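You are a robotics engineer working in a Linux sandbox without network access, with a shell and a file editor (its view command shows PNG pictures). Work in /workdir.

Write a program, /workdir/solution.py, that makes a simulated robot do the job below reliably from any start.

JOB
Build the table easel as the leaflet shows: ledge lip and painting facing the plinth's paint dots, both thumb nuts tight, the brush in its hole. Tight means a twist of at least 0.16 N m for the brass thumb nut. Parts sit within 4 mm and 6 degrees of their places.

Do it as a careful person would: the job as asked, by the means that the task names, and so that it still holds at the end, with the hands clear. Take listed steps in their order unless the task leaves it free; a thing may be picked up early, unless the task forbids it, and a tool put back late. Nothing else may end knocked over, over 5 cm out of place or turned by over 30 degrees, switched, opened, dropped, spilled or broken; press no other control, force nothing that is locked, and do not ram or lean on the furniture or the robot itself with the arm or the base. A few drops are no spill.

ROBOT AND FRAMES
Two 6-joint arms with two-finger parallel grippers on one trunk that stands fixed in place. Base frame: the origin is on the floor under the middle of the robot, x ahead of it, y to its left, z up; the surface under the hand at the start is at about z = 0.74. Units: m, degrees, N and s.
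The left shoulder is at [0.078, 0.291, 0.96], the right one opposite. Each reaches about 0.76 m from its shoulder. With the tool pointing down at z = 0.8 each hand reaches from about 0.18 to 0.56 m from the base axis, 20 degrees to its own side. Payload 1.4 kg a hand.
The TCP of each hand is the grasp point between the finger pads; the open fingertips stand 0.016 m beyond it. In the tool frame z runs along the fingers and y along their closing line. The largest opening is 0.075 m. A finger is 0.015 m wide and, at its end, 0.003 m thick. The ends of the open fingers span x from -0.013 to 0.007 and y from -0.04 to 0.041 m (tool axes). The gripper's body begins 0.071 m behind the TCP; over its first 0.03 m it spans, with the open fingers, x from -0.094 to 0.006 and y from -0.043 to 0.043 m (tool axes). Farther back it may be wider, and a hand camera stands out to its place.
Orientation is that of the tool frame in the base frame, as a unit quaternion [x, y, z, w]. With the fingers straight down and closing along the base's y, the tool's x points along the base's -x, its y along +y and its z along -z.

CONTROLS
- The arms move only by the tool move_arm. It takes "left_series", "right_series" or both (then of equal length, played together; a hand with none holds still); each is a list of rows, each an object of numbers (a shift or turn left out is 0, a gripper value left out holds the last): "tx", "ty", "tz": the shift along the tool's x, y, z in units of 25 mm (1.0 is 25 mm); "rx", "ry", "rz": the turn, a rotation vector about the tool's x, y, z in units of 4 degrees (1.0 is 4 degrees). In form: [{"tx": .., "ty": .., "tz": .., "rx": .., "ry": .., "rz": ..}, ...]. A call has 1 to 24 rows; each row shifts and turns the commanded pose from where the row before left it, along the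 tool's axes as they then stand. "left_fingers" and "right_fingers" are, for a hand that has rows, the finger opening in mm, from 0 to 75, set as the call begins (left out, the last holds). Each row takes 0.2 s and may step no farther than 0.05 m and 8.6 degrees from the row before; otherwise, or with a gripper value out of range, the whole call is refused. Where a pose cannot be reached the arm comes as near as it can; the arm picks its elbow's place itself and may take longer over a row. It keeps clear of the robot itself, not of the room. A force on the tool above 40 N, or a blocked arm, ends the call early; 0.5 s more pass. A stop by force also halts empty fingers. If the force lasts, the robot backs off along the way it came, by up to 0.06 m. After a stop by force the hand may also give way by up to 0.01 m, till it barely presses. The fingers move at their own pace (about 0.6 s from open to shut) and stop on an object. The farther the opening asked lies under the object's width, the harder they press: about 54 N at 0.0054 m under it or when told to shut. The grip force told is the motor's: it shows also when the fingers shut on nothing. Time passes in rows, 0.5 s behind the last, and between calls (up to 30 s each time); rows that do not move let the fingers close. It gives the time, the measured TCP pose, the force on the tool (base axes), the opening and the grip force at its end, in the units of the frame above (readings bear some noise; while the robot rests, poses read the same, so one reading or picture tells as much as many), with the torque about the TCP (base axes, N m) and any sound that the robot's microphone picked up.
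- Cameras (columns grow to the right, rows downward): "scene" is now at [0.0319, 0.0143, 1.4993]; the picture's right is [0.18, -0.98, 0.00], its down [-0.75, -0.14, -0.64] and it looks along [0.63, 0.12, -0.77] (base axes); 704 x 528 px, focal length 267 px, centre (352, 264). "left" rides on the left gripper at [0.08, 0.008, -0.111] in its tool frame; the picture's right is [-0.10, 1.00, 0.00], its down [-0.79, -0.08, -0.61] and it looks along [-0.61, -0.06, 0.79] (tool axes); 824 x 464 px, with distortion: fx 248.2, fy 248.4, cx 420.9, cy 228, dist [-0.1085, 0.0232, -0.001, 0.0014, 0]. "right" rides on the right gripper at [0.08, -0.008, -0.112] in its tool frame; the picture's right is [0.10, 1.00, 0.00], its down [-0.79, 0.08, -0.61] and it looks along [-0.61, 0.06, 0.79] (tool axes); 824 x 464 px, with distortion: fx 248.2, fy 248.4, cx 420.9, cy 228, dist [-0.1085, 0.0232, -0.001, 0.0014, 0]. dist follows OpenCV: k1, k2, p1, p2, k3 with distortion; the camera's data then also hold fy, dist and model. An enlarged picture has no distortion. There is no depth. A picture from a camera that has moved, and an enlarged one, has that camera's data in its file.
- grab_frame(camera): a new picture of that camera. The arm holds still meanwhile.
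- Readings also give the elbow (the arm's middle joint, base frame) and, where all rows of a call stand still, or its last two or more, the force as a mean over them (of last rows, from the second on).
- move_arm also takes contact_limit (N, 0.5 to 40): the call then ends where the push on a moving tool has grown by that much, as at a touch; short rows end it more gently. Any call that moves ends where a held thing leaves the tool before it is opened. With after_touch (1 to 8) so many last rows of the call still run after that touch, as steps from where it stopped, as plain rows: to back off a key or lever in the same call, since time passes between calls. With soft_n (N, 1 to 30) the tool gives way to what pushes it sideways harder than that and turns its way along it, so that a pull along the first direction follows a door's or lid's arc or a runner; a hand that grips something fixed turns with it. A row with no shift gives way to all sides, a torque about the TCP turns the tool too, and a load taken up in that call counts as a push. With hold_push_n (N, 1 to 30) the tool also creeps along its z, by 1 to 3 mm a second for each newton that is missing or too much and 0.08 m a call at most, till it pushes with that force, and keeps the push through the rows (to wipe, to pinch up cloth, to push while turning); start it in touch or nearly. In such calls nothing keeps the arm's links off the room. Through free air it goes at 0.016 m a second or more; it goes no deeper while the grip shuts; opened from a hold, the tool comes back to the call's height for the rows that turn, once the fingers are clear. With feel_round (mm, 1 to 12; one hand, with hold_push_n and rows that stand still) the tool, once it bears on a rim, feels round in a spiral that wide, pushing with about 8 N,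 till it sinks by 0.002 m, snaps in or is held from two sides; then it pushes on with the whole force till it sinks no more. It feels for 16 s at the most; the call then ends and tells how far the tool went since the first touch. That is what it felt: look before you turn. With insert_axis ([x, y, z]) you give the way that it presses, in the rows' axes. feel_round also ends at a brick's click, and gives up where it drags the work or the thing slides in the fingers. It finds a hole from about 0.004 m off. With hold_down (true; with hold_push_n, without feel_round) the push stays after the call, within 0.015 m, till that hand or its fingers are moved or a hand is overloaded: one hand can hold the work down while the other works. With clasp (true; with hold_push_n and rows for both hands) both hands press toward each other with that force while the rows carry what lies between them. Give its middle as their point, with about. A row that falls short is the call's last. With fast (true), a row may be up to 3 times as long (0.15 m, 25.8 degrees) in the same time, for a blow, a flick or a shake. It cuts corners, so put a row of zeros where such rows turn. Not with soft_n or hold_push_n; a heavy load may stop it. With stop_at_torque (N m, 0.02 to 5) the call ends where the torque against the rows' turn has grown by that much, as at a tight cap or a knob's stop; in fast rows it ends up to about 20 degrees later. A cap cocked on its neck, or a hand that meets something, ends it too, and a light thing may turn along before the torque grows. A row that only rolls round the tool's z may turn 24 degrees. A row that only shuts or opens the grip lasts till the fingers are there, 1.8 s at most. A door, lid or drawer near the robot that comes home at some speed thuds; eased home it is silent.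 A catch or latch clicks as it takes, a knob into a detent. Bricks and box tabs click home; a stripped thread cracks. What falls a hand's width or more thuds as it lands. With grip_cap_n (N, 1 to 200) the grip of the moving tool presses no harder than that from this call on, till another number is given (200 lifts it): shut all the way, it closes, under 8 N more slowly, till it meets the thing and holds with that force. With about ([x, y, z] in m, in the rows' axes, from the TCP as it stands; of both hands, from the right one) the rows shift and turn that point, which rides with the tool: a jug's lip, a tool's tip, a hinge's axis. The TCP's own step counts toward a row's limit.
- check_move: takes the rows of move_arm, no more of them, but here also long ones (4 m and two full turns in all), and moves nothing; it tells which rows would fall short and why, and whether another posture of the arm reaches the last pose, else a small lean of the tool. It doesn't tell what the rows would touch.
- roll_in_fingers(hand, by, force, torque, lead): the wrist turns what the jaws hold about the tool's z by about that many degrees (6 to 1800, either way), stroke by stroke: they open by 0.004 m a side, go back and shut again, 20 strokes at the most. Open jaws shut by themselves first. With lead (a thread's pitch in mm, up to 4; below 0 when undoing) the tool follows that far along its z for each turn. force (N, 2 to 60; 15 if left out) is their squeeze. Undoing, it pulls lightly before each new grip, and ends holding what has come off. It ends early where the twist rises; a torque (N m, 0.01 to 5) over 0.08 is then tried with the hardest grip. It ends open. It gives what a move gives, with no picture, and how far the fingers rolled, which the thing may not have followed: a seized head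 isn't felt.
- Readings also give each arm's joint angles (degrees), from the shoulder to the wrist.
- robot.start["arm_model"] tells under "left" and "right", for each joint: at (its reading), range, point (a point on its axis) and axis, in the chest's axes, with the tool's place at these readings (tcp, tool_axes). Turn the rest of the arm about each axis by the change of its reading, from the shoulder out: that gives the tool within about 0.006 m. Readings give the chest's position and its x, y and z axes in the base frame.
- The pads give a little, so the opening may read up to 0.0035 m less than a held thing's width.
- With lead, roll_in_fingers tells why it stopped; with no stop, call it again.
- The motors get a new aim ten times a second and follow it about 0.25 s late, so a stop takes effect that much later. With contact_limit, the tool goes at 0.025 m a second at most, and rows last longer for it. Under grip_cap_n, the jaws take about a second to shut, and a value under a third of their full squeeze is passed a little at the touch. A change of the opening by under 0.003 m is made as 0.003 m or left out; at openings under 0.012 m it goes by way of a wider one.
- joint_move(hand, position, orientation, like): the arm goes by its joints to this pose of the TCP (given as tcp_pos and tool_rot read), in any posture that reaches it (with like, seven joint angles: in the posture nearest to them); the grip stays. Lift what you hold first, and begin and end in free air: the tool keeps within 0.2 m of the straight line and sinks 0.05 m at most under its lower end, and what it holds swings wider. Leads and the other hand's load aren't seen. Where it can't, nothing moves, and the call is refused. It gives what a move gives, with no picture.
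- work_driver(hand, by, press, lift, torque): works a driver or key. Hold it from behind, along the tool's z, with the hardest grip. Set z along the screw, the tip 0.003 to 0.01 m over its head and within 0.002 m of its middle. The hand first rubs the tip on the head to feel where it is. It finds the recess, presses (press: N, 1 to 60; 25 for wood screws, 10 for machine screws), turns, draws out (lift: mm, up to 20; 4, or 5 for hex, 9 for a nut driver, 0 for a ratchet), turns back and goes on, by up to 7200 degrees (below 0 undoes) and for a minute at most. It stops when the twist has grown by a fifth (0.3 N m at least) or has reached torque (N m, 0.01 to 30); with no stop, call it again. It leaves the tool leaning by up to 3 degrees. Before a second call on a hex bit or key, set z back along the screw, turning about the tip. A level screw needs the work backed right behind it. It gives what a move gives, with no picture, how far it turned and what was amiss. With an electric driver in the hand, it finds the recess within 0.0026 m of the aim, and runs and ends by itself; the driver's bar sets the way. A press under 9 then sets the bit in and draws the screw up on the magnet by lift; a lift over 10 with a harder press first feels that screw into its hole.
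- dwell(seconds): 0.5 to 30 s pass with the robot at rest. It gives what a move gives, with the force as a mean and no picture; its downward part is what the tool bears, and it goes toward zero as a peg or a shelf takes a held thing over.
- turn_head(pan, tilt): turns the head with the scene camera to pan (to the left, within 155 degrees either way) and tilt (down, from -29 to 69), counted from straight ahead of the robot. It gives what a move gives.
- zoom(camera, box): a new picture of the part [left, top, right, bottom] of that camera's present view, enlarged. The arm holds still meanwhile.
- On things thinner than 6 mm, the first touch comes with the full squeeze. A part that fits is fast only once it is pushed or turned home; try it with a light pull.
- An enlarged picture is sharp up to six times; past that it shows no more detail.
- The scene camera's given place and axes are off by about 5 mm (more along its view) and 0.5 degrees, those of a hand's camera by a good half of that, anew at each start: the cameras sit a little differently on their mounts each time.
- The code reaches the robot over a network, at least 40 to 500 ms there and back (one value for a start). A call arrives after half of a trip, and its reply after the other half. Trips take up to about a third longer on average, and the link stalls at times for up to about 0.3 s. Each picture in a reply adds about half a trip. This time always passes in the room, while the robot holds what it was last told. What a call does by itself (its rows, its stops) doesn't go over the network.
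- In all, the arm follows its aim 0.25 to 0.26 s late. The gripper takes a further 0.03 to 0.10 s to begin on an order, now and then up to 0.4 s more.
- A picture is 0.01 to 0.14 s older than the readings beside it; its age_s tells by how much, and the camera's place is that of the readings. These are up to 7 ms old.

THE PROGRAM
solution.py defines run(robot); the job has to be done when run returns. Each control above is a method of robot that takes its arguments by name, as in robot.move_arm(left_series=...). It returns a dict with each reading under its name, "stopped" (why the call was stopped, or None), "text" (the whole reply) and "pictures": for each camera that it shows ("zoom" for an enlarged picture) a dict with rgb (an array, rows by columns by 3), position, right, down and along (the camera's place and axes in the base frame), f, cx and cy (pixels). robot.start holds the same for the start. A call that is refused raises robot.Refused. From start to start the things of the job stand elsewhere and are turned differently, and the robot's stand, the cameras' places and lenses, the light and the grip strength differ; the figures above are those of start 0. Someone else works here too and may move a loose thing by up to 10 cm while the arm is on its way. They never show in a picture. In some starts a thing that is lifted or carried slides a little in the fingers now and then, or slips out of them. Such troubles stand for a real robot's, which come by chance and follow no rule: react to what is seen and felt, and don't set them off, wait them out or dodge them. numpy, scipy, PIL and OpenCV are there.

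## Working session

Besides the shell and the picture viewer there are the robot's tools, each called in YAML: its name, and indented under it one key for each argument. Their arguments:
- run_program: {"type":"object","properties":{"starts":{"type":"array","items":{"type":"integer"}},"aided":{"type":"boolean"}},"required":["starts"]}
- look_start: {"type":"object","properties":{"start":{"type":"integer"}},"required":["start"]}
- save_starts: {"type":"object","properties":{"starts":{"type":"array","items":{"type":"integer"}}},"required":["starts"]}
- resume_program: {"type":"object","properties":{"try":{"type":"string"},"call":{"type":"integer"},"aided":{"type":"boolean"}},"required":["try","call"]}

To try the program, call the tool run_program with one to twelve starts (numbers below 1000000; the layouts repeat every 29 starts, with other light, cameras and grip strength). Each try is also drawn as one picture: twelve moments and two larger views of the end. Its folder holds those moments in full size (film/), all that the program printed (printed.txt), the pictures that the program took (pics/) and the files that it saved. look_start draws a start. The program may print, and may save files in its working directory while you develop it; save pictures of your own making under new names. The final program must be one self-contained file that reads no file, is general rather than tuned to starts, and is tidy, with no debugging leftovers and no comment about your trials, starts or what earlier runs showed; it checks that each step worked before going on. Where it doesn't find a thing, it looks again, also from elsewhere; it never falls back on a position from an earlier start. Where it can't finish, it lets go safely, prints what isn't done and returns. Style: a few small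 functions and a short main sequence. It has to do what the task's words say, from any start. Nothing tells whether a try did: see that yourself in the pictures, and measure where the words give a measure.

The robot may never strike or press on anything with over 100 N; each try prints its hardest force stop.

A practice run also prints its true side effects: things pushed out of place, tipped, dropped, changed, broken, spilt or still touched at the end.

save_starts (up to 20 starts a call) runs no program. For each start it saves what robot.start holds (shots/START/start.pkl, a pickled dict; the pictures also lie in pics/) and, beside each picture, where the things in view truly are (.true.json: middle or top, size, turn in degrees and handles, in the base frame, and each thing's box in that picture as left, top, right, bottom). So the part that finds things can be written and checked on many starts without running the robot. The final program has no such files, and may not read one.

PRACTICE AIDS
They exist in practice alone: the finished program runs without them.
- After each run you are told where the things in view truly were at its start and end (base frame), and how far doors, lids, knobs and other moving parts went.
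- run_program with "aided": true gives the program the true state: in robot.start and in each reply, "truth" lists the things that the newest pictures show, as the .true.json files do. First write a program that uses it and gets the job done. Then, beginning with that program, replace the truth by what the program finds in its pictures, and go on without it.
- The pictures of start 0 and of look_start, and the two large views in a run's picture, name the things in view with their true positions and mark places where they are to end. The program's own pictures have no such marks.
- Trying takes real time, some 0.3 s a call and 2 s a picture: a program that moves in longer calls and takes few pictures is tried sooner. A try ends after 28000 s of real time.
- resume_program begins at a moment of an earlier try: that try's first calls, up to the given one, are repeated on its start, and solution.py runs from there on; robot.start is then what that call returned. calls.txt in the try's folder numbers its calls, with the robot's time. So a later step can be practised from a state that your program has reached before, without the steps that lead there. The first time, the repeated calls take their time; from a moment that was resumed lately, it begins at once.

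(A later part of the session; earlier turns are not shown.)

```bash
cd /workdir; sed -n 1090,1570p solution.py
```

```text
PARK = {'left': shift(280, 480, 1120) @ pointing(35, 65)[0], 'right': shift(300, -360, 1120) @ pointing(-10, 65)[0]}
NUDGED = np.array([1.0, 1.0, 0, 0, 0, 0.4])
WHOLE_TABLE = (480, 50)
MARGINS = {**dict.fromkeys(SHAPES.values(), 1), **dict.fromkeys(LINKS, 12), SHAPES['leaflet']: 25}
SURE = {'upright': 0.66, 'brush': 0.58}  # the score of a match that is to be believed, where it is not the usual one


def flat(T, height):
    return shift(T[0, 3], T[1, 3], height) @ turn('z', yaw(T))


class Bench:
    """The robot, the things before it, and the ways of looking at them."""

    def __init__(self, robot):
        self.robot, self.arms = robot, [Arm(robot, 'left'), Arm(robot, 'right')]
        self.lenses = {name: Lens(picture) for name, picture in robot.start['pictures'].items()}
        self.head = Thing('scene').put(camera_pose(robot.start['pictures']['scene']), [5, 5, 8, 0.5, 0.5, 0.5])
        self.plinth, self.room, self.parts = Thing('plinth'), Thing('room'), [Thing(kind) for kind in PARTS]
        self.things = [self.plinth, Thing('deck').put(UP, np.zeros(6))] + self.parts

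    def other(self, arm):
        return self.arms[arm is self.arms[0]]

    def bodies(self, *but):
        """The shapes and poses of all that is known, but for the given things and arms."""
        things = [(t.shape, t.pose()) for t in self.things if t.known and t not in but]
        return things + [body for arm in self.arms if arm not in but for body in arm.bodies(arm.q)]

    def screens(self, thing):
        """What may hide the thing from a camera, each with a margin."""
        return [(shape, T, MARGINS.get(shape, 2.5)) for shape, T in self.bodies(thing) if shape is not SHAPES['room']]

    def look(self, camera, *things, points=None):
        """A new picture, enlarged to show the things or the points."""
        if things:
            points = np.vstack([apply(thing.pose(), thing.shape.points) for thing in things])
        if points is None:
            picture = self.robot.grab_frame(camera=camera.kind)['pictures'][camera.kind]
        else:
            box = self.lenses[camera.kind].box(apply(inv(camera.pose()), points))
            picture = self.robot.zoom(camera=camera.kind, box=box)['pictures']['zoom']
        return View(picture, camera)

    def observe(self, thing, view, enough=0.5, tries=2):
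        """Corrects the belief by where the thing shows in the view. Only the plinth calibrates the robot.
        Gives the score of the sighting, or 0."""
        robot = np.concatenate([self.head.slots] + [np.r_[arm.slots[:18], arm.camera.slots] for arm in self.arms])
        expected, H = belief.predict(view.camera, thing)
        doubt, screens, best = H @ belief.P @ H.T + spread([0.3] * 6), self.screens(thing), (0,)
        for _ in range(tries):
            best = max(best, sighting(view, thing, expected, doubt, screens), key=lambda seen: seen[0])
            if best[0] > enough + 0.25:
                break
        fixed = [] if thing is self.plinth else robot
        return best[0] * (best[0] > enough and belief.update(view.camera, thing, *best[1:], fixed))

    def see(self, thing, camera):
        return self.observe(thing, self.look(camera, thing))

    def go(self, arm, q):
        arm.travel(route(arm, q, self.bodies(arm, arm.held)), 24 if arm.held else 36)

    def park(self, *arms):
        for arm in arms:
            q = arm.solve(PARK[arm.name])[0]
            if abs(q - arm.q).max() > 8:
                self.go(arm, q)

    def tiles(self):
        return [self.look(self.head, points=box((170, 790), (y - 240, y + 240), [TABLE + 20]))
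                for y in (-340, -80, 180, 460)]

    def reconsider(self, thing, view, enough):
        """Searches afresh around the thing's place. Tells whether it matches well enough there in some pose."""
        reach = norm(thing.shape.high - thing.shape.low) / 2 + 20
        return search(thing, [view], thing.pose()[:3, 3], reach, self.screens(thing), enough) > enough

    def find(self, thing, views, middle=WHOLE_TABLE, reach=620):
        """Searches the views for the thing, and makes sure of each likely place by an enlarged picture."""
        screens, sure = self.screens(thing) + [(thing.shape, T, 20) for T in thing.mirages], SURE.get(thing.kind, 0.62)
        for _ in range(4):
            score = search(thing, views, middle, reach, screens, 0.5)
            if score <= 0.5:
                break
            around = apply(thing.pose(), thing.shape.corners)[:, None] + box((-20, 20), (-20, 20), [0])
            if self.reconsider(thing, self.look(views[0].camera, points=around.reshape(-1, 3)), sure) or score > sure + 0.17:
                return True
            screens.append((thing.shape, thing.pose(), 1))
            thing.lose()
        return False

    def lookouts(self, last):
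        """Ever more pictures, each with the middle and reach of what it shows: near the last place first."""
        for arm in self.arms:
            if norm(arm.pose()[:3, 3] - last) < 130 and not arm.held:
                yield [self.look(arm.camera)], last, 130
        self.park(*self.arms)
        yield [self.look(self.head, points=box((-150, 150), (-150, 150), [0]) + [*last[:2], TABLE + 20])], last, 170
        yield self.tiles(), WHOLE_TABLE, 620
        regions = box((360, 600), self.plinth.pose()[1, 3] + np.array([-440, -220, 0, 220, 440]), [TABLE + 18])
        for middle in sorted(regions, key=lambda middle: norm(middle - last)):
            arm = self.arms[int(middle[1] < 0)]
            self.park(self.other(arm))
            if not arm.held and self.watch(arm, middle + box(*[np.linspace(-110, 110, 5)] * 2, [0]), steep=0.95):
                yield [self.look(arm.camera)], middle, 200

    def locate(self, thing):
        """Looks for a thing that is not where it was thought to be."""
        for views, middle, reach in self.lookouts(thing.pose()[:3, 3]):
            if self.find(thing, views, middle, reach):
                return thing
        thing.mirages = []
        raise Trouble(f'the {thing.kind} was not found')

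    def mind_plinth(self):
        """Checks where the plinth stands, since it is loose on the table."""
        self.plinth.loosen(NUDGED)
        if not self.see(self.plinth, self.head):
            self.park(*self.arms)
            self.plinth.loosen(6 * NUDGED)
            if not self.see(self.plinth, self.head):
                self.locate(self.plinth)

    def mind_board(self, camera, angle):
        """Checks how far the canvas has turned its board, by about that angle, and the parts that lie on it."""
        for board in [t for t in self.things if t.kind == 'bar board']:
            before = board.pose()
            board.put(before @ turn('z', angle), [4, 4, 0, 0, 0, abs(angle)])
            for eye in (camera, self.head):
                self.observe(board, self.look(eye), 0.5, 5)
            for thing in self.parts:
                below = apply(inv(before) @ flat(thing.pose(), TABLE + 4), np.zeros((1, 3)))
                if not thing.parent and board.shape.distance(below) < 0:
                    thing.base = board.pose() @ inv(before) @ thing.base

    def survey(self):
        """Finds the plinth, the parts and what else stands on the table."""
        self.park(*self.arms)
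        views = self.tiles()
        if not self.find(self.plinth, views):
            self.locate(self.plinth)
        self.plinth.put(flat(self.plinth.pose(), TABLE + 26), [20, 20, 0, 0, 0, 3])
        self.see(self.plinth, self.head)
        self.things.append(self.room.put(flat(self.plinth.pose(), TABLE), np.zeros(6)))
        belief.table_front = self.plinth.pose()[0, 3] - 235
        whole, (canvas, brush, *others) = self.look(self.head), self.parts
        self.find(canvas, views)
        self.find(brush, views)
        for kind, anchor, sigma in (('bar board', canvas, (4, 4, 2)), ('upright board', brush, (4, 4, 5)),
                                    ('leaflet', self.plinth, (25, 40, 8))):
            if anchor.known:
                T = flat(anchor.pose(), TABLE) @ shift(325 * (kind == 'leaflet'))
                T[:3, :3] = (anchor if anchor is canvas else self.plinth).pose()[:3, :3]
                self.things.append(Thing(kind).put(flat(T, TABLE), [*sigma[:2], 0, 0, 0, sigma[2]]))
                self.observe(self.things[-1], whole, 0.55 if kind == 'leaflet' else 0.45, 6)
        for thing in others:
            self.find(thing, views)

    def find_rest(self):
        """Looks, also with the hands' cameras, for the parts that the survey has missed."""
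        for thing in [t for t in self.parts if not t.known]:
            with contextlib.suppress(Trouble):
                self.locate(thing)

    def viewpoints(self, arm, points, bodies):
        """Joint angles from which the hand's camera faces the points, its place there, and the share of them it sees."""
        azimuth, slope, far, roll, up, aside = rng.uniform([0, 105, 170, 0, 14, -25], [360, 170, 450, 360, 28, 25], (40000, 6)).T
        cameras = (shift(*points.mean(0)) @ turn('z', azimuth) @ turn('y', slope) @ shift(z=-far)
                   @ turn('z', roll) @ turn('x', -up) @ turn('y', aside))
        q, room = arm.solve(cameras @ inv(arm.mount))
        usable = []
        for rows in np.array_split(np.flatnonzero(room > 8), 20):
            if len(usable) < 100:
                usable.extend(rows[clearance(arm.bodies(q[rows]), bodies, 50.0) > 45])
        q, cameras, lens = q[usable], cameras[usable], self.lenses[arm.name]
        pixels = lens.pixels(apply(inv(cameras), points))
        seen = lens.holds(pixels, 10) & (pixels[..., 1] < 0.42 * lens.size[1])
        for shape, T in bodies:
            for i, point in enumerate(apply(inv(T), points)):
                seen[:, i] &= ~shape.hides(point, apply(inv(T), cameras[:, :3, 3]), 8 * (shape in LINKS))
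        return q, cameras[:, :3, 3], seen.mean(1)

    def watch(self, arm, points, across=None, coming=(), steep=0.6):
        """Brings the free hand to where it sees the points, if possible across the line of sight of another eye.
        It keeps away from bodies that are still coming."""
        q, eyes, share = self.viewpoints(arm, points, self.bodies(arm) + list(coming))
        rays = eyes - points.mean(0)
        far = norm(rays, axis=1)
        costs = -3 * share / (share.max(initial=0) + 0.01) + far / 500 + abs(q - arm.q).max(1) / 300 + abs(rays[:, 2] / far - steep)
        if across is not None:
            other = across - points.mean(0)
            costs += 1.5 * (rays @ other / far / norm(other)) ** 2
        for joints in q[np.argsort(costs)[:8]]:
            with contextlib.suppress(NoWay):
                self.go(arm, joints)
                return True
        return False

    def calibrate(self, arm):
        """Learns the arm's errors from pictures of the plinth, taken in postures far apart from each other."""
        self.mind_plinth()
        arm.forget()
        arm.fingers(75)
        q, _, share = self.viewpoints(arm, apply(self.plinth.pose(), level(square(0, 0, 50, 85), 3)), self.bodies(arm))
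        q = q[(share >= min(np.median(share), 0.75)) & (q[:, 2] > 60)]
        chosen = list(q[np.argsort(abs(q[:, 5]))[:1]])
        while len(chosen) < min(8, len(q)):
            chosen.append(q[norm((q[:, None] - chosen) * [1, 1, 1, 1, 1, 0.4], axis=-1).min(1).argmax()])
        good = 0
        for joints in sorted(chosen, key=lambda joints: joints[5]):
            with contextlib.suppress(NoWay):
                self.go(arm, joints)
                self.robot.dwell(seconds=3 if good < 2 else 0.5)
                good += self.observe(self.plinth, self.look(arm.camera), 0.55, 10) > 0
        self.park(arm)
        if good < 4 or not self.see(self.plinth, self.head):
            raise Trouble(f'the {arm.name} hand could not be calibrated')


# ---------------------------------------------------------------- taking up and setting down

IN_HAND = np.array([1.5, 0.4, 1.5, 0.8, 1.5, 0.8])  # how a part may lie when it is gripped, in the tool's axes
SLID = np.array([5, 0.3, 5, 0.6, 7, 0.6])  # and how it may slide in the fingers later
REGRASP = 10  # the cost of setting a part down to take it anew
WORK_X = 365.0  # the plinth is drawn this near, to bring the whole easel within reach


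def room_for(shape, way, margin):
    low, high = np.sort(apply(way, shape.corners), 0)[[0, -1]] + [[-margin], [margin]]
    return Shape(12).solid(box((low[0], high[0]), (low[1], high[1]), (3, 60)))


class Handler(Bench):
    def choose(self, thing, seat=None, T=None, coming=()):
        """The cost, arm and grasp that are best for taking the thing from where it lies, or from T, to a seat."""
        plans, fixed = [], self.bodies(thing, *self.arms)
        for arm in self.arms:
            costs = pick_costs(arm, thing.kind, thing.pose() if T is None else T, fixed + list(coming))
            costs += 3 * np.maximum(thing.tried[arm.name] - 1, 0)
            usable = np.flatnonzero(np.isfinite(costs))
            if seat is None:
                costs += GRASPS[thing.kind].undercut
            elif len(usable):
                held = GRASPS[thing.kind].held[usable]
                costs[usable] += place_costs(arm, thing.kind, self.plinth.pose() @ seat, held, fixed)[0]
            plans.append((costs.min(), arm, costs.argmin()))
        return min(plans, key=lambda plan: plan[0])

    def pick(self, thing, seat=None, doubting=True):
        """Takes the thing up, if possible in a way that suits the seat. Gives the arm that holds it."""
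        cost, arm, grasp = self.choose(thing, seat)
        if cost > REGRASP and self.choose(thing)[0] + REGRASP < cost:
            cost, arm, grasp = self.choose(thing)
        if np.isinf(cost):
            self.make_room(thing)
            return self.pick(thing, seat)
        grasps = GRASPS[thing.kind]
        thing.tried[arm.name] += norm((grasps.taken - grasps.taken[grasp])[:, :3, :3], axis=(1, 2)) < 0.7
        self.park(self.other(arm))
        arm.fingers(grasps.opening)
        self.go(arm, arm.joints(backed_off(thing.pose() @ grasps.taken[grasp])))
        thing.loosen(2 * NUDGED)
        for distance in (20, 0):
            view = self.look(arm.camera, thing)
            score = self.observe(thing, view)
            if doubting and score < 0.72 and self.reconsider(thing, view, max(score + 0.08, 0.66)):
                return self.pick(thing, seat, False)
            if not score:
                thing.lose()
                self.locate(thing)
                raise Trouble(f'the {thing.kind} was not where it had been')
            tool = backed_off(thing.pose() @ grasps.taken[grasp], distance)
            arm.line(tool, 8)
        arm.settle(tool, 2, [1, 1, 1])
        arm.fingers(0, 10.0 if grasps.skew[grasp] else 200.0)
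        if not -4 < arm.width() - grasps.width < 4 + abs(grasps.skew[grasp]) / 2:
            arm.fingers(grasps.opening)
            thing.lose()
            raise Trouble(f'the {thing.kind} was not gripped')
        lying = inv(arm.pose()) @ thing.pose() @ grasps.taken[grasp]
        arm.held = thing.put(arm.pose() @ shift(lying[0, 3], 0, lying[2, 3]) @ inv(grasps.held[grasp]), IN_HAND, arm)
        lifted = shift(z=35) @ arm.pose()
        if grasps.skew[grasp]:
            with contextlib.suppress(Trouble):
                arm.line(shift(z=-12) @ lifted, 6)
            arm.fingers(0)
        arm.line(lifted, 6)
        self.check_grip(arm)
        if thing.fallen and thing.kind in OVERTURNED:
            self.check_side(arm)
        if thing.kind == 'canvas' and grasps.skew[grasp]:
            self.mind_board(arm.camera, grasps.skew[grasp] / 2)
        return arm

    def make_room(self, thing):
        """Moves away the loose part that keeps the hands from the thing."""
        for other in self.parts:
            if other.known and other.seat is None and 0 < norm((other.pose() - thing.pose())[:3, 3]) < 200:
                other.known = False
                helps = np.isfinite(self.choose(thing)[0])
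                other.known = True
                if helps and np.isfinite(self.choose(other)[0]):
                    return self.set_down(self.pick(other), keep_free=[(room_for(thing.shape, UP, 70), thing.pose())])
        self.fetch(thing)

    def fetch(self, thing):
        """Hooks the shut fingertips behind a thing that cannot be gripped where it lies, and draws it away."""
        def hooks(way):
            corners = apply(thing.pose(), thing.shape.corners)
            tip = corners.mean(0) + way * (((corners - corners.mean(0)) @ way).max() + 10)
            return shift(*tip[:2], corners[:, 2].min() + min(7, np.ptp(corners[:, 2]) / 3)) @ postures @ shift(z=-16)

        fixed, plans = self.bodies(thing, *self.arms), []
        postures = products(pointing(ALL_ROUND, range(0, 66, 8)), turn('z', [0, 90, -90, 110, -110]))
        for way in turn('z', np.arange(0, 360, 22.5))[:, :3, 0]:
            lane = shift(*np.outer(-way, np.arange(10, 71, 10))) @ thing.pose()
            borne = lane[:, 0, 3] > min(belief.table_front + 30, thing.pose()[0, 3] - 1)
            pull = 10 * np.cumprod(borne & (clearance([(thing.shape, shift(z=4) @ lane)], fixed, 2.0) > 0)).sum()
            if pull >= 30:
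                tools, later = hooks(way), min(self.choose(thing, None, lane[pull // 10 - 1])[0], 30)
                for arm in self.arms:
                    costs = strain(arm, [shift(z=35) @ tools, tools, shift(*-pull * way) @ tools], 0, fixed,
                                   abs(postures[:, :3, 1] @ way) > 0.7 * abs(postures[:, :3, 0] @ way))
                    awkward = abs(norm((lane[0] - arm.shoulder)[:3, 3]) - 420) / 5
                    plans.append((costs.min() + later + awkward - pull / 30, arm, way, pull, costs.argmin()))
        cost, arm, way, pull, best = min(plans, key=lambda plan: plan[0], default=[np.inf] * 5)
        if np.isfinite(cost):
            self.park(self.other(arm))
            arm.fingers(0)
            self.go(arm, arm.joints(shift(z=35) @ hooks(way)[best]))
            self.see(thing, arm.camera)
            arm.settle(hooks(way)[best], 3, [1, 1, 1])
            arm.line(shift(*-pull * way) @ hooks(way)[best], 5)
            arm.line(shift(*5 * way) @ shift(z=45) @ arm.pose())
        else:
            thing.mirages.append(thing.pose())
        thing.lose()
        raise Trouble(f'the {thing.kind} was out of reach')

    def holds(self, arm):
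        return arm.held is not None and arm.grips(GRASPS[arm.held.kind].width)

    def check_grip(self, arm):
        """Looks at how the part lies in the fingers, and feels whether it is still there."""
        if not self.holds(arm):
            raise Trouble(f'the {arm.held.kind} slipped out of the fingers')
        view = self.look(arm.camera, arm.held)
        for size in (0.2, 1, 2):
            arm.held.loosen(size * SLID)
            if self.observe(arm.held, view):
                break

    def check_side(self, arm):
        """Looks whether a part that has fallen was taken up lying on its back."""
        def score(T):
            doubt = spread([3, 3, 3, 5, 5, 3])
            return max(sighting(view, thing, inv(arm.camera.pose()) @ T, doubt, self.screens(thing))[0] for _ in range(3))

        thing, view, (flip, bonus) = arm.held, self.look(arm.camera, arm.held), OVERTURNED[arm.held.kind]
        if score(thing.pose() @ flip) + bonus > score(thing.pose()):
            thing.put(thing.pose() @ flip, [3, 3, 3, 5, 5, 3], arm)
            self.check_grip(arm)

    def release(self, arm):
        thing = arm.held
        arm.relax()
        arm.fingers(GRASPS[thing.kind].width + 14)
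        arm.held = None
        return thing.put(thing.pose(), [2, 2, 2, 1, 1, 3])

    def withdraw(self, arm):
        """Draws the empty hand back by the freest way."""
        T = arm.pose()
        ways = np.array([backed_off(T, 50), T @ shift(z=-50), shift(z=50) @ T])
        stages = [T @ twist(part * untwist(inv(T) @ ways)) for part in (0.4, 0.7, 1)]
        solved = [arm.solve(stage) for stage in stages]
        merit = sum(clearance(arm.bodies(q), self.bodies(arm), 6.0) + np.minimum(room, 0) * 3 for q, room in solved)
        q, room = arm.solve(between(T, ways[merit.argmax()], 8))
        if room[0] > -2:
            with contextlib.suppress(NoWay):
                arm.follow(q[np.cumprod(room > -2, dtype=bool)], 8)

    def free_spots(self, thing, fixed):
        """Poses in which the held thing would lie on the table or on a board, with room around it."""
        way = lying_with(thing.kind, inv(thing.own()))
        low, high = np.sort(apply(way, thing.shape.corners), 0)[[0, -1]]
        x, y, angle = rng.uniform([200, -520, 0], [600, 520, 360], (8000, 3)).T
        spots = shift(x, y + self.room.pose()[1, 3], TABLE + rng.choice([0, 8], len(x))) @ turn('z', angle)
        below = apply(spots, box((low[0] - 8, high[0] + 8), (low[1] - 8, high[1] + 8), [-3]))
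        borne = np.any([(shape.distance(apply(inv(T), below)) < 0).all(1) for shape, T in fixed], 0)
        spots = spots[borne & (below[..., 0].min(1) > belief.table_front + 15)]
        return spots[clearance([(room_for(thing.shape, way, 18), spots)], fixed, 2.0) > 0] @ shift(z=-low[2]) @ way

    def plan_meeting(self, giver, taker):
        """A pose of the held part in free air at which both hands reach it, and the other hand's pose in the part."""
        thing, grasps, fixed = giver.held, GRASPS[giver.held.kind], self.bodies(giver.held, *self.arms)
        grip = inv(thing.own())
        apart = np.min([clearance([(hand_shape(opening), grasps.held)], [(hand_shape(grasps.width), grip)], 15.0)
                        for opening in (grasps.width, grasps.opening)], 0)
        effort = np.where(apart > 5, grasps.cost + grasps.undercut - apart / 5, np.inf)
        best = np.argsort(effort)[:24]
        places = pose(rng.uniform([280, -150, 950], [480, 150, 1200], (8000, 3)), Rotation.random(8000, rng))
        places = places[(giver.solve(places @ grip)[1] > 12) & (clearance([(thing.shape, places)], fixed, 50.0) > 45)]
        places = places[strain(giver, [places @ grip, places @ grip @ shift(z=-50)], grasps.opening, fixed) < 0.5]
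        tools = products(places, grasps.held[best])
        costs = strain(taker, [tools, tools @ shift(z=-60)], grasps.opening, fixed) + np.tile(effort[best], len(places))
        for i in np.argsort(costs)[:min(100, np.isfinite(costs).sum())]:
            place, links = places[i // len(best)], taker.bodies(taker.joints(tools[[i]]))[:-1]
            if clearance(links, giver.bodies(giver.joints(place @ grip)), 40.0)[0] > 30:
                return place, inv(place) @ tools[i]
        raise Trouble(f'the {thing.kind} cannot change hands')

    def hand_over(self, giver):
        """Passes the held part to the other hand, which takes it in a way that suits setting it down."""
        thing, taker, grasps = giver.held, self.other(giver), GRASPS[giver.held.kind]
        place, held = self.plan_meeting(giver, taker)
        self.park(taker)
        taker.fingers(grasps.opening)
        self.go(giver, giver.joints(place @ inv(thing.own())))
        self.check_grip(giver)
        self.go(taker, taker.joints(thing.pose() @ held @ shift(z=-60)))
        for distance in (25, 0):
            thing.loosen(np.array([4, 4, 4, 2, 2, 2]))
            self.observe(thing, self.look(taker.camera, thing), tries=4)
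            taker.line(thing.pose() @ held @ shift(z=-distance), 8)
        taker.settle(thing.pose() @ held, 2, [1, 1, 1])
        taker.fingers(0)
        if not taker.grips(grasps.width):
            taker.fingers(grasps.opening)
            self.withdraw(taker)
            raise Trouble(f'the {thing.kind} did not change hands')
        taker.held = self.release(giver).put(taker.pose() @ inv(held), 2 * IN_HAND, taker)
        self.withdraw(giver)
        self.check_grip(taker)
        return taker

    def set_down(self, arm, seat=None, keep_free=(), may_pass=True):
        """Lays the held part on a free spot, if possible one from which it can be taken to its seat."""
        thing, fixed = arm.held, self.bodies(arm.held, *self.arms)
        spots = self.free_spots(thing, fixed + list(keep_free))
        tools = spots @ inv(thing.own())
        gaps = np.maximum(0, 1.5 + apply(spots, thing.shape.corners)[..., 2].min(1)
                          - apply(tools, hand_shape(GRASPS[thing.kind].width).corners)[..., 2].min(1))
        tools = shift(z=gaps) @ tools
        costs = strain(arm, [tools, backed_off(tools), shift(z=35) @ tools], GRASPS[thing.kind].width + 14, fixed, gaps < 45)
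        costs += norm(spots[:, :2, 3] - [WORK_X, self.plinth.pose()[1, 3]], axis=1) / 100
        seat, later = FITTINGS[thing.kind].seats[0] if seat is None else seat, {}
        for i in np.argsort(costs)[:min(25, np.isfinite(costs).sum())]:
            later[i] = min(self.choose(thing, seat, spots[i], keep_free)[0], 20 + self.choose(thing, None, spots[i], keep_free)[0])
            if later[i] < 3 + len(later) / 2:
                break
        if not later and may_pass:
            return self.set_down(self.hand_over(arm), seat, keep_free, False)
        if not later:
            raise Trouble(f'there is no room to set the {thing.kind} down')
        best = min(later, key=later.get)
        spot = spots[best]
        self.park(self.other(arm))
        self.go(arm, arm.joints(shift(z=35) @ tools[best]))
        self.check_grip(arm)
        arm.line(shift(z=gaps[best] - 4) @ spot @ inv(thing.own()), 4)
        self.release(arm).put(shift(*thing.pose()[:2, 3] - spot[:2, 3]) @ spot, [2, 2, 2, 1, 1, 3])
        self.withdraw(arm)

    def recover(self):
        """Frees the hands after a step that did not work."""
        for arm in self.arms:
            if self.holds(arm):
                self.mind_plinth()
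                self.set_down(arm)
            elif arm.held:
                arm.held.fallen = True
                self.release(arm).lose()
            elif 5 < arm.width() < 35 and arm.reply[arm.name + '_grip_force'] > 3:
                arm.fingers(arm.opening + 14)
            if clearance(arm.bodies(arm.q[None]), self.bodies(arm))[0] < 12:
                self.withdraw(arm)


# ---------------------------------------------------------------- fitting a part
```

```bash
cd /workdir; sed -n 1570,1929p solution.py
```

```text
# ---------------------------------------------------------------- fitting a part

class Fitter(Handler):
    takers, rim = (), 0  # the fitted things that the part in hand is to go into or over, and the height where it meets them

    def waggle(self, thing, degrees):
        """Allows for the play of the uprights in the plinth, with which the whole easel sways."""
        if thing is self.plinth:
            return thing.loosen(degrees * NUDGED)
        foot = inv(shift(*thing.seat[:2, 3], -10)) @ thing.base
        sways = untwist(inv(foot) @ np.array([turn('x', degrees), turn('y', degrees)]) @ foot)
        belief.fade(thing.slots, 1, sways.T @ sways)
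        thing.loosen(degrees * np.array([0.7, 0.7, 0.3, 0.3 + (thing.kind != 'upright'), 0.3, 0.7]))

    def meet(self, thing, seat, kind):
        """Takes the things of this kind as those that the part is to meet next."""
        self.takers = [t for t in self.things if t.kind == kind
                       and (t is self.plinth or t.seat is not None and abs(t.seat[1, 3] - seat[1, 3]) < 100)]
        self.rim = seat[2, 3] + thing.shape.low[2] + FITTINGS[thing.kind].mouths[kind]
        for taker in self.takers:
            if taker.parent:
                self.waggle(taker.put(self.plinth.pose() @ taker.seat, [0.7, 0.7, 0.7, 0.3, 0.3, 0.5], self.plinth), 1)

    def goal(self, seat):
        """The seat in the base frame, moved to where the things that take the part are seen to stand."""
        ends = [(t, np.array([[POST_X, y, self.rim]])) for t in self.takers for y in (-POST_Y, POST_Y)
                if t.parent and max(abs(y - t.seat[1, 3]), abs(y - seat[1, 3])) < 100]
        if ends:
            moved = np.vstack([apply(t.own() @ inv(t.seat), end) - end for t, end in ends])
            seat = shift(*moved.mean(0)[:2]) @ seat @ turn('z', np.degrees((moved[0, 0] - moved[-1, 0]) / (2 * POST_Y)))
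        return self.plinth.pose() @ seat

    def off(self, thing, seat):
        """How far the thing's foot lies off where it would be on its seat."""
        return ((thing.pose() - self.goal(seat)) @ shift(z=thing.shape.low[2]))[:3, 3]

    def inspect(self, thing, seat):
        """Looks at the thing and at what takes it, with every camera that has it in view. Gives the scores."""
        foot = apply(thing.pose(), thing.shape.points[thing.shape.points[:, 2] < thing.shape.low[2] + 50])
        around, views = np.vstack([foot + [0, 0, -25], foot + [30, 30, 0], foot - [30, 30, 0]]), []
        for camera in [arm.camera for arm in sorted(self.arms, key=lambda arm: arm.held is None)] + [self.head]:
            lens, T = self.lenses[camera.kind], inv(camera.pose()) @ thing.pose()
            if sight_test(lens, camera, thing.shape, self.screens(thing))(T, thing.shape.points).mean() > 0.12:
                whole = [apply(thing.pose(), thing.shape.points)] * (thing.parent is camera.parent)
                views.append(self.look(camera, points=np.vstack([around] + whole)))
        for taker in self.takers:
            for degrees in (0.3, 1.2):
                self.waggle(taker, degrees)
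                if sum(self.observe(taker, view) for view in views):
                    break
        for size in (0.06, 1) if thing.seat is None else [0]:
            thing.loosen(size * SLID)
            scores = np.array([self.observe(thing, view) for view in views])
            if (scores > 0).sum() >= min(len(views), 2):
                break
        return scores

    def line_up(self, arm, seat, height, within=1):
        """Brings the held part to rest at a height above its seat, till it is seen to be right over it."""
        thing = arm.held
        for _ in range(3):
            tool = shift(z=height) @ self.goal(seat) @ inv(thing.own())
            if norm((tool - arm.pose())[:3, 3]) > 5:
                arm.line(shift(z=4) @ tool, 8)
            arm.settle(tool, 0.9 * within, tip=thing.own() @ shift(z=thing.shape.low[2]))
            self.inspect(thing, seat)
            if norm(self.off(thing, seat)[:2]) < within:
                break

    def carry(self, arm, seat, lowest):
        """Brings the held part over its seat, and the other hand's camera beside it."""
        thing, fitting = arm.held, FITTINGS[arm.held.kind]
        above, low = (shift(z=z) @ self.goal(seat) @ inv(thing.own()) for z in (fitting.depth + 15, lowest))
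        self.go(arm, arm.joints(above))
        self.check_grip(arm)
        foot = apply(thing.pose(), some(thing.shape.points[thing.shape.points[:, 2] < thing.shape.low[2] + 3], 8))
        sides = apply(thing.pose(), 1.04 * some(thing.shape.points[thing.shape.points[:, 2] < thing.shape.low[2] + 40], 24))
        self.watch(self.other(arm), np.vstack([foot - [0, 0, 5], foot - [0, 0, 12], sides]), arm.camera.pose()[:3, 3],
                   arm.bodies(arm.joints(low)) * (fitting.depth > 40))

    def press(self, arm, seat, height, force=0, sway=0):
        """Lowers the held part toward a height above its seat, pushing and circling. Gives the height it is at."""
        thing, now = arm.held, self.off(arm.held, seat)[2]
        part = np.linspace(0, 1, 13 if sway else int(abs(now - height) / 3) + 3)[1:]
        x, y = sway * abs(np.sin(np.pi * part)) ** 0.5 * [np.cos(4 * np.pi * part), np.sin(4 * np.pi * part)]
        poses = shift(x, y, now + part * (height - now)) @ self.goal(seat)
        arm.trace(arm.joints(poses @ inv(thing.own())), (0, 0, -force), thing.own() @ shift(z=thing.shape.low[2]))
        return self.off(thing, seat)[2]

    def rub(self, arm, seat, height, reach):
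        """Rubs the held part lightly on the rim that it rests on, in a widening spiral."""
        thing, part = arm.held, np.linspace(0, 1, 23)
        radius = (reach + 2 * part - 1) * np.minimum(1, 12 * np.minimum(part, 1 - part))
        poses = shift(radius * np.cos(20 * part), radius * np.sin(20 * part), height) @ self.goal(seat)
        poses = poses @ turn('z', radius / 8 * np.sin(31 * part))
        arm.trace(arm.joints(poses @ inv(thing.own())), (0, 0, -1.2), thing.own() @ shift(z=thing.shape.low[2]))

    def enter(self, arm, seat, mouth, free):
        """Gets the held part past a rim. If it hangs free, it is first lined up by sight."""
        thing, inside, dip, depth = arm.held, max(mouth - 6, 2.5), max(mouth - 10, -2), FITTINGS[arm.held.kind].depth
        for again, reach in enumerate((4, 4, 5, 6, 4, 8)):
            if free:
                if depth > mouth + 10 and again % 2 == 0:
                    self.line_up(arm, seat, depth + 9, 2.5)
                self.line_up(arm, seat, mouth + 5)
            elif again:
                self.press(arm, seat, mouth + 7)
            height = self.press(arm, seat, dip)
            if height > inside - 2:
                self.rub(arm, seat, height, reach)
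                self.press(arm, seat, dip)
            self.inspect(thing, seat)
            *aside, height = self.off(thing, seat)
            if height < inside and norm(aside) < 4:
                return
        raise Trouble(f'the {thing.kind} does not go in')

    def lower(self, arm, seat, height):
        """Slides the held part down to a height above its seat, shaking it where it binds."""
        now, stalls = self.off(arm.held, seat)[2], 0
        while now > height + 2 + stalls:
            aim = max(now - (8 if stalls else 15), height - 2)
            before, now = now, self.press(arm, seat, aim, 2 * stalls, 2 * (stalls > 0))
            stalls = stalls + 1 if now > before - 4 else 0
            if stalls > 1 and now < FITTINGS[arm.held.kind].slide / 2:
                return
            if stalls > 3:
                raise Trouble(f'the {arm.held.kind} binds')

    def confirm(self, arm, thing):
        """Makes sure that the thing is on its seat."""
        self.takers = ()
        for again in range(4):
            if again:
                self.park(self.other(arm))
                self.watch(arm, apply(thing.pose(), some(thing.shape.points, 16)))
                self.waggle(thing, 1)
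            seen = np.maximum(self.inspect(thing, thing.seat) - 0.5, 0).sum() > 0.2
            if seen and np.max(apply(thing.own() - thing.seat, thing.shape.corners)[:, 2]) < 3:
                return
        thing.seat, thing.fallen = None, True
        if not seen:
            thing.lose()
        raise Trouble(f'the {thing.kind} is not on its seat')

    def insert(self, arm, seat):
        """Puts the held part on its seat; where the grasp does not allow that, sets it down for a new one."""
        thing, fitting = arm.held, FITTINGS[arm.held.kind]
        cost, turned, lowest = (values[0] for values in place_costs(
            arm, thing.kind, self.plinth.pose() @ seat, inv(thing.own())[None], self.bodies(thing, *self.arms), -2))
        if np.isinf(cost):
            return self.set_down(arm, seat)
        seat = seat @ turned
        (kind, mouth), *later = fitting.mouths.items()
        self.meet(thing, seat, kind)
        self.carry(arm, seat, lowest)
        self.inspect(thing, seat)
        try:
            self.enter(arm, seat, mouth, True)
            for kind, mouth in later:
                self.meet(thing, seat, kind)
                self.inspect(thing, seat)
                self.lower(arm, seat, mouth + 6)
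                self.enter(arm, seat, mouth, False)
            if fitting.slide:
                self.takers = ()
            self.lower(arm, seat, lowest)
        except Trouble:
            if self.holds(arm):
                arm.line(shift(z=fitting.depth + 12 - self.off(thing, seat)[2]) @ arm.pose(), 5)
                raise
        self.release(arm).put(self.goal(seat), [0.5, 0.5, 1, 0.7, 0.7, 1], self.plinth).seat = seat
        self.withdraw(arm)
        self.confirm(arm, thing)


# ---------------------------------------------------------------- the steps of the job

TIGHT = 0.3  # N m beyond the friction of a free nut
NUT_HEIGHT = 178.0
EASEL = Shape(12).solid(box((0, 55), (-110, 110), (0, 190)))


class Builder(Fitter):
    fast = ()  # the nuts that are tight

    def clear_lane(self):
        """Moves parts away that lie where the plinth is to be drawn."""
        T = self.plinth.pose()
        lane = shift(np.linspace(WORK_X - T[0, 3] - 12, 0, 4)) @ T
        hook = T @ shift(45)
        for thing in [t for t in self.parts if t.known and t.seat is None]:
            ahead = (inv(T) @ thing.pose())[0, 3] < 60
            blocking = clearance([(self.plinth.shape, lane if ahead else hook[None])], [(thing.shape, thing.pose())])
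            if blocking.min() < 2 and (ahead or abs(thing.pose()[1, 3] - T[1, 3]) < 70):
                self.set_down(self.pick(thing), keep_free=[(EASEL, lane[0])] + [(self.plinth.shape, P) for P in [*lane, hook]])

    def draw_plinth(self):
        """Hooks the open fingertips behind the plinth and draws it near."""
        def hook(x):
            edge = shift(x, self.plinth.pose()[1, 3], TABLE + 26) @ shift(70)
            return edge @ pointing(0, tilts) @ shift(-7, 0, 16 / np.cos(np.radians(tilts)) - 16)

        self.mind_plinth()
        if self.plinth.pose()[0, 3] < WORK_X + 18:
            return
        self.clear_lane()
        tilts = np.arange(5.0, 55, 5)
        start, end = hook(self.plinth.pose()[0, 3] + 12), hook(WORK_X)
        fixed = self.bodies(self.plinth, *self.arms)
        costs = np.array([strain(arm, [shift(z=45) @ start, start, end], 75, fixed) + tilts / 15 for arm in self.arms])
        side, best = np.unravel_index(costs.argmin(), costs.shape)
        if np.isinf(costs.min()):
            raise Trouble('the plinth is out of reach')
        arm = self.arms[side]
        self.park(self.other(arm))
        arm.fingers(75)
        self.go(arm, arm.joints(shift(z=45) @ start[best]))
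        if not self.see(self.plinth, arm.camera):
            raise Trouble('the plinth was not where it had been')
        arm.line(hook(self.plinth.pose()[0, 3] + 12)[best], 8)
        before = arm.pose()
        arm.trace(arm.joints(between(before, end[best], 20)), np.outer(np.minimum(np.arange(20) / 4, 1), [-8, 0, -5]))
        self.plinth.put(shift(arm.pose()[0, 3] - before[0, 3] + 12) @ self.plinth.pose(), [8, 8, 0, 0, 0, 5])
        arm.line(shift(15) @ arm.pose())
        arm.line(shift(z=45) @ arm.pose())
        self.see(self.plinth, arm.camera)
        self.park(arm)
        self.mind_plinth()
        if self.plinth.pose()[0, 3] > WORK_X + 18:
            raise Trouble('the plinth did not come near enough')

    def next_part(self, kind):
        """The part and the seat to go on with, paired so that the other seat can be served too."""
        parts = [t for t in self.parts if t.kind == kind]
        loose = [t if t.known else self.locate(t) for t in parts if t.seat is None]
        seats = [seat for seat in FITTINGS[kind].seats
                 if not any(t.seat is not None and abs(t.seat[1, 3] - seat[1, 3]) < 1 for t in parts)]
        if len(loose) == 1:
            return loose[0], seats[0]
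        costs = np.array([[min(self.choose(t, seat)[0], 30) for seat in seats] for t in loose])
        pairs = [(0, 0), (1, 1)] if np.trace(costs) < np.trace(costs[::-1]) else [(0, 1), (1, 0)]
        part, seat = min(pairs, key=lambda pair: costs[pair])
        return loose[part], seats[seat]

    def fit(self, kind, count=1):
        """Fits parts of this kind till so many are on their seats."""
        for _ in range(4):
            if sum(t.kind == kind and t.seat is not None for t in self.parts) >= count:
                return
            thing, seat = self.next_part(kind)
            arm = self.pick(thing, seat)
            self.mind_plinth()
            self.insert(arm, seat)
        raise Trouble(f'no grasp brings the {kind} to its seat')

    def plan_strokes(self, centre):
        """The arm, the tilt and the widest run of falling headings at which a hand can turn a nut."""
        plans, headings = [], np.arange(270, -271, -7.5)
        for arm, tilt in itertools.product(self.arms, (13, 18, 8)):
            tools = centre @ pointing(headings, tilt) @ shift(z=-11)
            usable = np.isfinite(strain(arm, [shift(z=-7) @ tools, shift(z=12) @ tools], 42, [])).tolist()
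            runs = [list(run) for ok, run in itertools.groupby(range(len(headings)), usable.__getitem__) if ok]
            if runs:
                run = max(runs, key=len)
                run = run[max(0, len(run) - 23) // 2:][:23]
                plans.append((len(run) - abs(tilt - 13) / 2, arm, tilt, headings[run]))
        if not plans or max(plan[0] for plan in plans) < 4:
            raise Trouble('the nut is out of reach')
        return max(plans, key=lambda plan: plan[0])[1:]

    def stroke(self, arm, grip, headings, readings):
        """Turns the gripped nut, by small steps once it resists. Notes the torques, and tells whether it is tight."""
        heading = headings[0]
        while heading > headings[-1] + 1:
            free = np.median(readings)
            if min(readings[-2:]) > free + TIGHT:
                return True
            aim = headings[-1] if max(readings[-2:]) < free + 0.09 else heading - 3
            path = np.linspace(heading, aim, int((heading - aim) / 7.6) + 3)[1:]
            arm.trace(arm.joints(grip(path)), (0, 0, -1), **{'stop_at_torque': 0.15} if heading - aim > 3 else {})
            stopped = arm.reply['stopped']
            heading = path[abs(arm.joints(grip(path)) - arm.q).max(1).argmin()] if stopped else aim
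            readings.append(free + 0.15 if stopped else arm.torque())
        return False

    def tighten(self, nut):
        """Screws the nut down, half a turn at a time, till it is tight."""
        def grip(heading):
            return shift(z=sunk) @ centre @ pointing(heading, tilt) @ shift(z=-11)

        self.mind_plinth()
        centre, sunk = shift(*nut.pose()[:3, 3]) @ shift(z=2.5), 0
        arm, tilt, headings = self.plan_strokes(centre)
        self.park(self.other(arm))
        arm.fingers(44)
        self.go(arm, arm.joints(shift(z=12) @ grip(headings[0])[0]))
        self.see(nut, arm.camera)
        centre = shift(*(nut.pose() + self.plinth.pose() @ nut.seat)[:2, 3] / 2, centre[2, 3])
        arm.line(grip(headings[0])[0], 4)
        readings, tight, floor = [0.06] * 40, False, self.plinth.pose()[2, 3] + NUT_HEIGHT + 2.5 - centre[2, 3]
        for _ in range(int(3600 / np.ptp(headings))):
            arm.settle(grip(headings[0])[0], 2.5, [1, 1, 1])
            arm.fingers(0)
            gripped = arm.grips(GRASPS['nut'].width)
            tight = gripped and self.stroke(arm, grip, headings, readings)
            arm.relax()
            arm.fingers(44)
            if tight or not gripped:
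                break
            sunk = max(sunk - np.ptp(headings) / 360, min(floor, 0))
            arm.trace(arm.joints(grip(headings[::-1])))
        nut.put(shift(z=(floor if tight else sunk) - 2.5) @ centre, [2, 2, 1 if tight else 3, 1, 1, 0], self.plinth)
        self.withdraw(arm)
        self.confirm(arm, nut)
        if not tight:
            raise Trouble('the nut does not become tight')

    def fasten(self, count):
        """Puts the next nut on its stud and tightens it."""
        self.fit('nut', count)
        self.tighten(next(t for t in self.parts if t.kind == 'nut' and t.seat is not None and t not in self.fast))
        self.fast = [t for t in self.parts if t.kind == 'nut' and t.seat is not None]

    def attempt(self, step, *arguments, tries=7):
        for again in range(tries):
            try:
                if again:
                    self.recover()
                return step(*arguments)
            except (Trouble, self.robot.Refused) as trouble:
                problem = trouble
        raise Trouble(problem)

    def clear_away(self):
        self.park(*self.arms)


def run(robot):
    job = Builder(robot)
    steps = [('finding the parts', job.survey),
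             ('calibrating the left arm', job.calibrate, job.arms[0]),
             ('calibrating the right arm', job.calibrate, job.arms[1]),
             ('finding hidden parts', job.find_rest), ('drawing the plinth near', job.draw_plinth),
             ('first upright', job.fit, 'upright'), ('second upright', job.fit, 'upright', 2),
             ('first spacer', job.fit, 'spacer'), ('second spacer', job.fit, 'spacer', 2),
             ('ledge', job.fit, 'ledge'), ('canvas', job.fit, 'canvas'),
             ('clamp bar', job.fit, 'clamp bar'), ('top rail', job.fit, 'rail'),
             ('first nut', job.fasten, 1), ('second nut', job.fasten, 2),
             ('brush', job.fit, 'brush'), ('moving the hands away', job.clear_away)]
    for number, (name, *step) in enumerate(steps):
        try:
            job.attempt(*step)
        except Trouble as trouble:
            print(f'Stopped: {trouble}. Not done:', ', '.join(step[0] for step in steps[number:]))
            with contextlib.suppress(Trouble):
                job.attempt(job.recover, tries=2)
                job.attempt(job.clear_away, tries=2)
            return
    print('The easel is built.')
```

```bash
cd /workdir; cat dev/mock.py; grep -n "would meet\|body" runs/046_start184/log.txt | head -8; sed -n 775,822p solution.py
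```

```text
from p1 import *
import off,traceback
class Mock:
    class Refused(Exception): pass
    def __init__(s,S): s.start=S;s.t=0;s.w={'left':75,'right':75};s.turned=0
    def move_arm(s,**k):
        name='left' if 'left_series' in k else 'right';arm=s.job.arms[name=='right'];T=arm.aim;rows=k[name+'_series'];assert 0<len(rows)<=24
        y0=yaw(T@turn('y',180))
        for r in rows: T=T@twist(np.array([r.get(a,0) for a in ('tx','ty','tz','rx','ry','rz')])*([25]*3+[4]*3))
        s.t+=.2*len(rows)+.9;q=joint_angles(arm.side,T);q=q-LAG*np.tanh((q-arm.q)/2)*0;T=arm.shoulder@T
        f=k.get(name+'_fingers')
        if f==0 and sys._getframe(3).f_code.co_name!='fetch':
            t=min([t for t in s.job.parts if t.known],key=lambda t:t.shape.distance(apply(inv(t.pose()),(T@shift(z=8))[None,:3,3]))[0]);f=GRASPS[t.kind].width
        if f is not None: s.w[name]=f
        if s.w[name]==28 and not arm.held: s.turned+=(y0-yaw(T@turn('y',180))+90)%360-90
        return {'stopped':None,name+'_joint angles':list(np.insert(q,2,0)),name+'_tcp_pos':T[:3,3]/1000,name+'_tool_rot':Rotation.from_matrix(T[:3,:3]).as_quat(),name+'_width':s.w[name]/1000,name+'_grip_force':0,name+'_moment':[0,0,.06+max(0,s.turned-600)*.0075]}
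off.LAG[:]=0;off.STIFFNESS[:]=1e9
class B(Builder):
    def look(s,*a,**k): return None
    def observe(s,*a,**k): return 0.9
    def calibrate(s,a): belief.x[a.slots[9]]=float(os.environ.get('O4',0))
    def locate(s,t):
        if not hasattr(t,'real'): t.real=shift(450,s.plinth.pose()[1,3]-170,750)
        s.out('?'+t.kind);return t.put(t.real,np.zeros(6))
    def survey(s):
        s.park(*s.arms);belief.table_front=[T for k,T in s.W if k=='plinth'][0][0,3]-235
        for k,T in s.W:
            t=next((t for t in [s.plinth,s.room]+s.parts if t.kind==k and not t.known),None) or Thing(k)
            if k!='deck': t.put(T,np.zeros(6));t.real=T
            if t not in s.things and k!='deck': s.things.append(t)
    def out(s,x): s.line+=' '+x
    def pick(s,t,seat=None,d=True):
        c,a,g=s.choose(t,seat);s.out('%s:%s%.1f'%(t.kind[:2],a.name[0].upper(),c));return super().pick(t,seat)
    def set_down(s,a,*b,**k):
        t=a.held;super().set_down(a,*b,**k);t.real=t.pose();s.out('down(%d,%d)'%tuple(t.pose()[:2,3]))
    def fetch(s,t):
        a=[x.aim for x in s.arms];r=off.Arm.line;L=[]
        def ln(self,T,*a,**k): L.append((self.pose()[:3,3],T[:3,3]));return r(self,T,*a,**k)
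        off.Arm.line=ln
        try: super().fetch(t)
        finally:
            off.Arm.line=r
            if len(L)>1: d=L[-2][1]-L[-2][0];t.real=shift(*d[:2]*(1-8/norm(d)))@t.real;s.out('fetch(%d,%d)'%tuple(d[:2]))
    def watch(s,*a,**k):
        r=super().watch(*a,**k)
        if not r: s.out('NOWATCH')
        return r
    def plan_strokes(s,c):
        r=super().plan_strokes(c);s.robot.turned=0;s.out('[%s %d %d]'%(r[0].name[0],r[1],np.ptp(r[2])));return r
    def attempt(s,step,*a,tries=7):
        def st(*a):
            try: return step(*a)
            except Trouble as e: s.out('<%s>'%e);raise
        return super().attempt(st,*a,tries=4)
for n in map(int,sys.argv[1:]):
    S,W=layout(n);belief.__init__();r=Mock(S);t0=time.process_time()
    def mk(robot):
        j=r.job=B(robot);j.W=W;j.line='';return j
    off.Builder=mk
    try: off.run(r)
    except Exception: traceback.print_exc()
    print(n,[T for k,T in W if k=='plinth'][0][:2,3],r.job.line,'| %ds cpu %d'%(r.t,time.process_time()-t0),flush=True)
197:[209 348s]    REPLY move_arm None {'left hand out of reach, approached as far as the arm can': "row 1 (row 1: the arm would meet the robot's body; short by 0.003 m and 0.0 degrees)"} [('left', [57.7, 33.0, 0.0, 106.6, 41.9, 71.7, -104.8], [0.9, 0.7, 1.7])]
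201:[214 354s]    REPLY move_arm None {'left hand out of reach, approached as far as the arm can': "row 4 (row 4: the arm would meet the robot's body; short by 0.003 m and 0.0 degrees)"} [('left', [58.1, 33.0, 0.0, 106.1, 43.5, 72.2, -104.6], [-0.4, 0.5, 0.9])]
203:[216 355s]    REPLY move_arm None {'left hand out of reach, approached as far as the arm can': "row 1 (row 1: the arm would meet the robot's body; short by 0.005 m and 1.0 degrees)"} [('left', [58.1, 33.0, 0.0, 106.1, 43.5, 72.2, -104.6], [0.6, 0.8, 1.7])]
207:[221 362s]    REPLY move_arm None {'left hand out of reach, approached as far as the arm can': "row 4 (row 4: the arm would meet the robot's body; short by 0.003 m and 0.0 degrees)"} [('left', [58.2, 33.3, 0.0, 105.7, 43.6, 72.0, -104.1], [0.4, 0.7, 1.6])]
209:[223 363s]    REPLY move_arm None {'left hand out of reach, approached as far as the arm can': "row 1 (row 1: the arm would meet the robot's body; short by 0.004 m and 1.0 degrees)"} [('left', [58.2, 33.4, 0.0, 105.8, 43.5, 72.0, -104.1], [0.5, 0.1, 1.2])]
214:[230 371s]    REPLY move_arm None {'left hand out of reach, approached as far as the arm can': "row 1 (row 1: the arm would meet the robot's body; short by 0.005 m and 1.0 degrees)"} [('left', [57.9, 32.7, 0.0, 106.7, 43.0, 71.9, -104.7], [0.5, -0.1, 1.4])]
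218:[235 378s]    REPLY move_arm None {'left hand out of reach, approached as far as the arm can': "row 4 (row 4: the arm would meet the robot's body; short by 0.003 m and 0.0 degrees)"} [('left', [58.0, 32.8, 0.0, 106.5, 42.9, 71.9, -104.0], [0.6, 1.7, 0.9])]
220:[237 379s]    REPLY move_arm None {'left hand out of reach, approached as far as the arm can': "row 1 (row 1: the arm would meet the robot's body; short by 0.005 m and 1.0 degrees)"} [('left', [58.0, 32.8, 0.0, 106.6, 42.9, 71.9, -103.9], [0.9, -0.1, 1.4])]
        return self.reply[self.name + '_moment'][2]

    def _errors(self, q, state=None):
        """The shoulder's true pose, the errors of the joints, and the shift of the tool that is part of them."""
        e = (belief.x if state is None else state)[..., self.slots]
        sag = weight_on_joints(q) * e[..., [12, 12, 13, 14, 14, 14]]
        offset = e[..., 9:12] @ WRIST_SHIFT * [1, self.side, 1] + e[..., 15:18]
        bent = (joint_response(self.side, q) @ offset[..., None])[..., 0]
        return self.shoulder @ twist(e[..., :6]), e[..., 6:12] + e[..., 18:] + sag + bent, offset

    def links(self, q, state=None):
        shoulder, offsets, _ = self._errors(q, state)
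        return [shoulder @ T for T in frames(self.side, q + offsets)]

    def pose(self, state=None):
        return self.links(self.q, state)[-1]

    def solve(self, T):
        """The joint readings at which the tool truly stands at T, and their margin."""
        shoulder, _, offset = self._errors(self.q)
        wanted, back = np.reshape(inv(shoulder) @ T, (-1, 4, 4)), shift(*-offset)
        plain = joint_angles(self.side, back @ wanted)
        q = plain - belief.x[self.slots[6:12]]
        room, left = margin(q), np.flatnonzero(margin(q) > -12)
        for _ in range(8):
            true = q[left] + self._errors(q[left])[1]
            got = frames(self.side, true)[-1]
            miss = norm((got - wanted[left])[:, :3] * [100, 100, 100, 1], axis=(1, 2))
            room[left] = np.minimum(np.minimum(margin(q[left]), margin(true)), 30 - 20 * miss)
            q[left] += np.clip(plain[left] - joint_angles(self.side, back @ got), -8, 8)
            left = left[(miss > 0.3) & (margin(q[left]) > -8)]
            if not len(left):
                break
        return q.reshape(T.shape[:-2] + (6,)), room.reshape(T.shape[:-2])

    def bodies(self, q, opening=None):
        """The arm's shapes with their poses at joint readings q, without what it holds."""
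        opening = self.opening if opening is None else opening
        return list(zip(LINKS + [hand_shape(round(opening))], self.links(q)))

    def note(self, reply):
        self.reply = reply
        q = joint_angles(self.side, self.reading())
        keep = np.exp(-norm(q - self.q) / 40)
        belief.fade(self.slots[18:], keep, np.eye(6) * 0.12 ** 2 * (1 - keep ** 2))
        self.q = q

    def call(self, aim, rows, **options):
```

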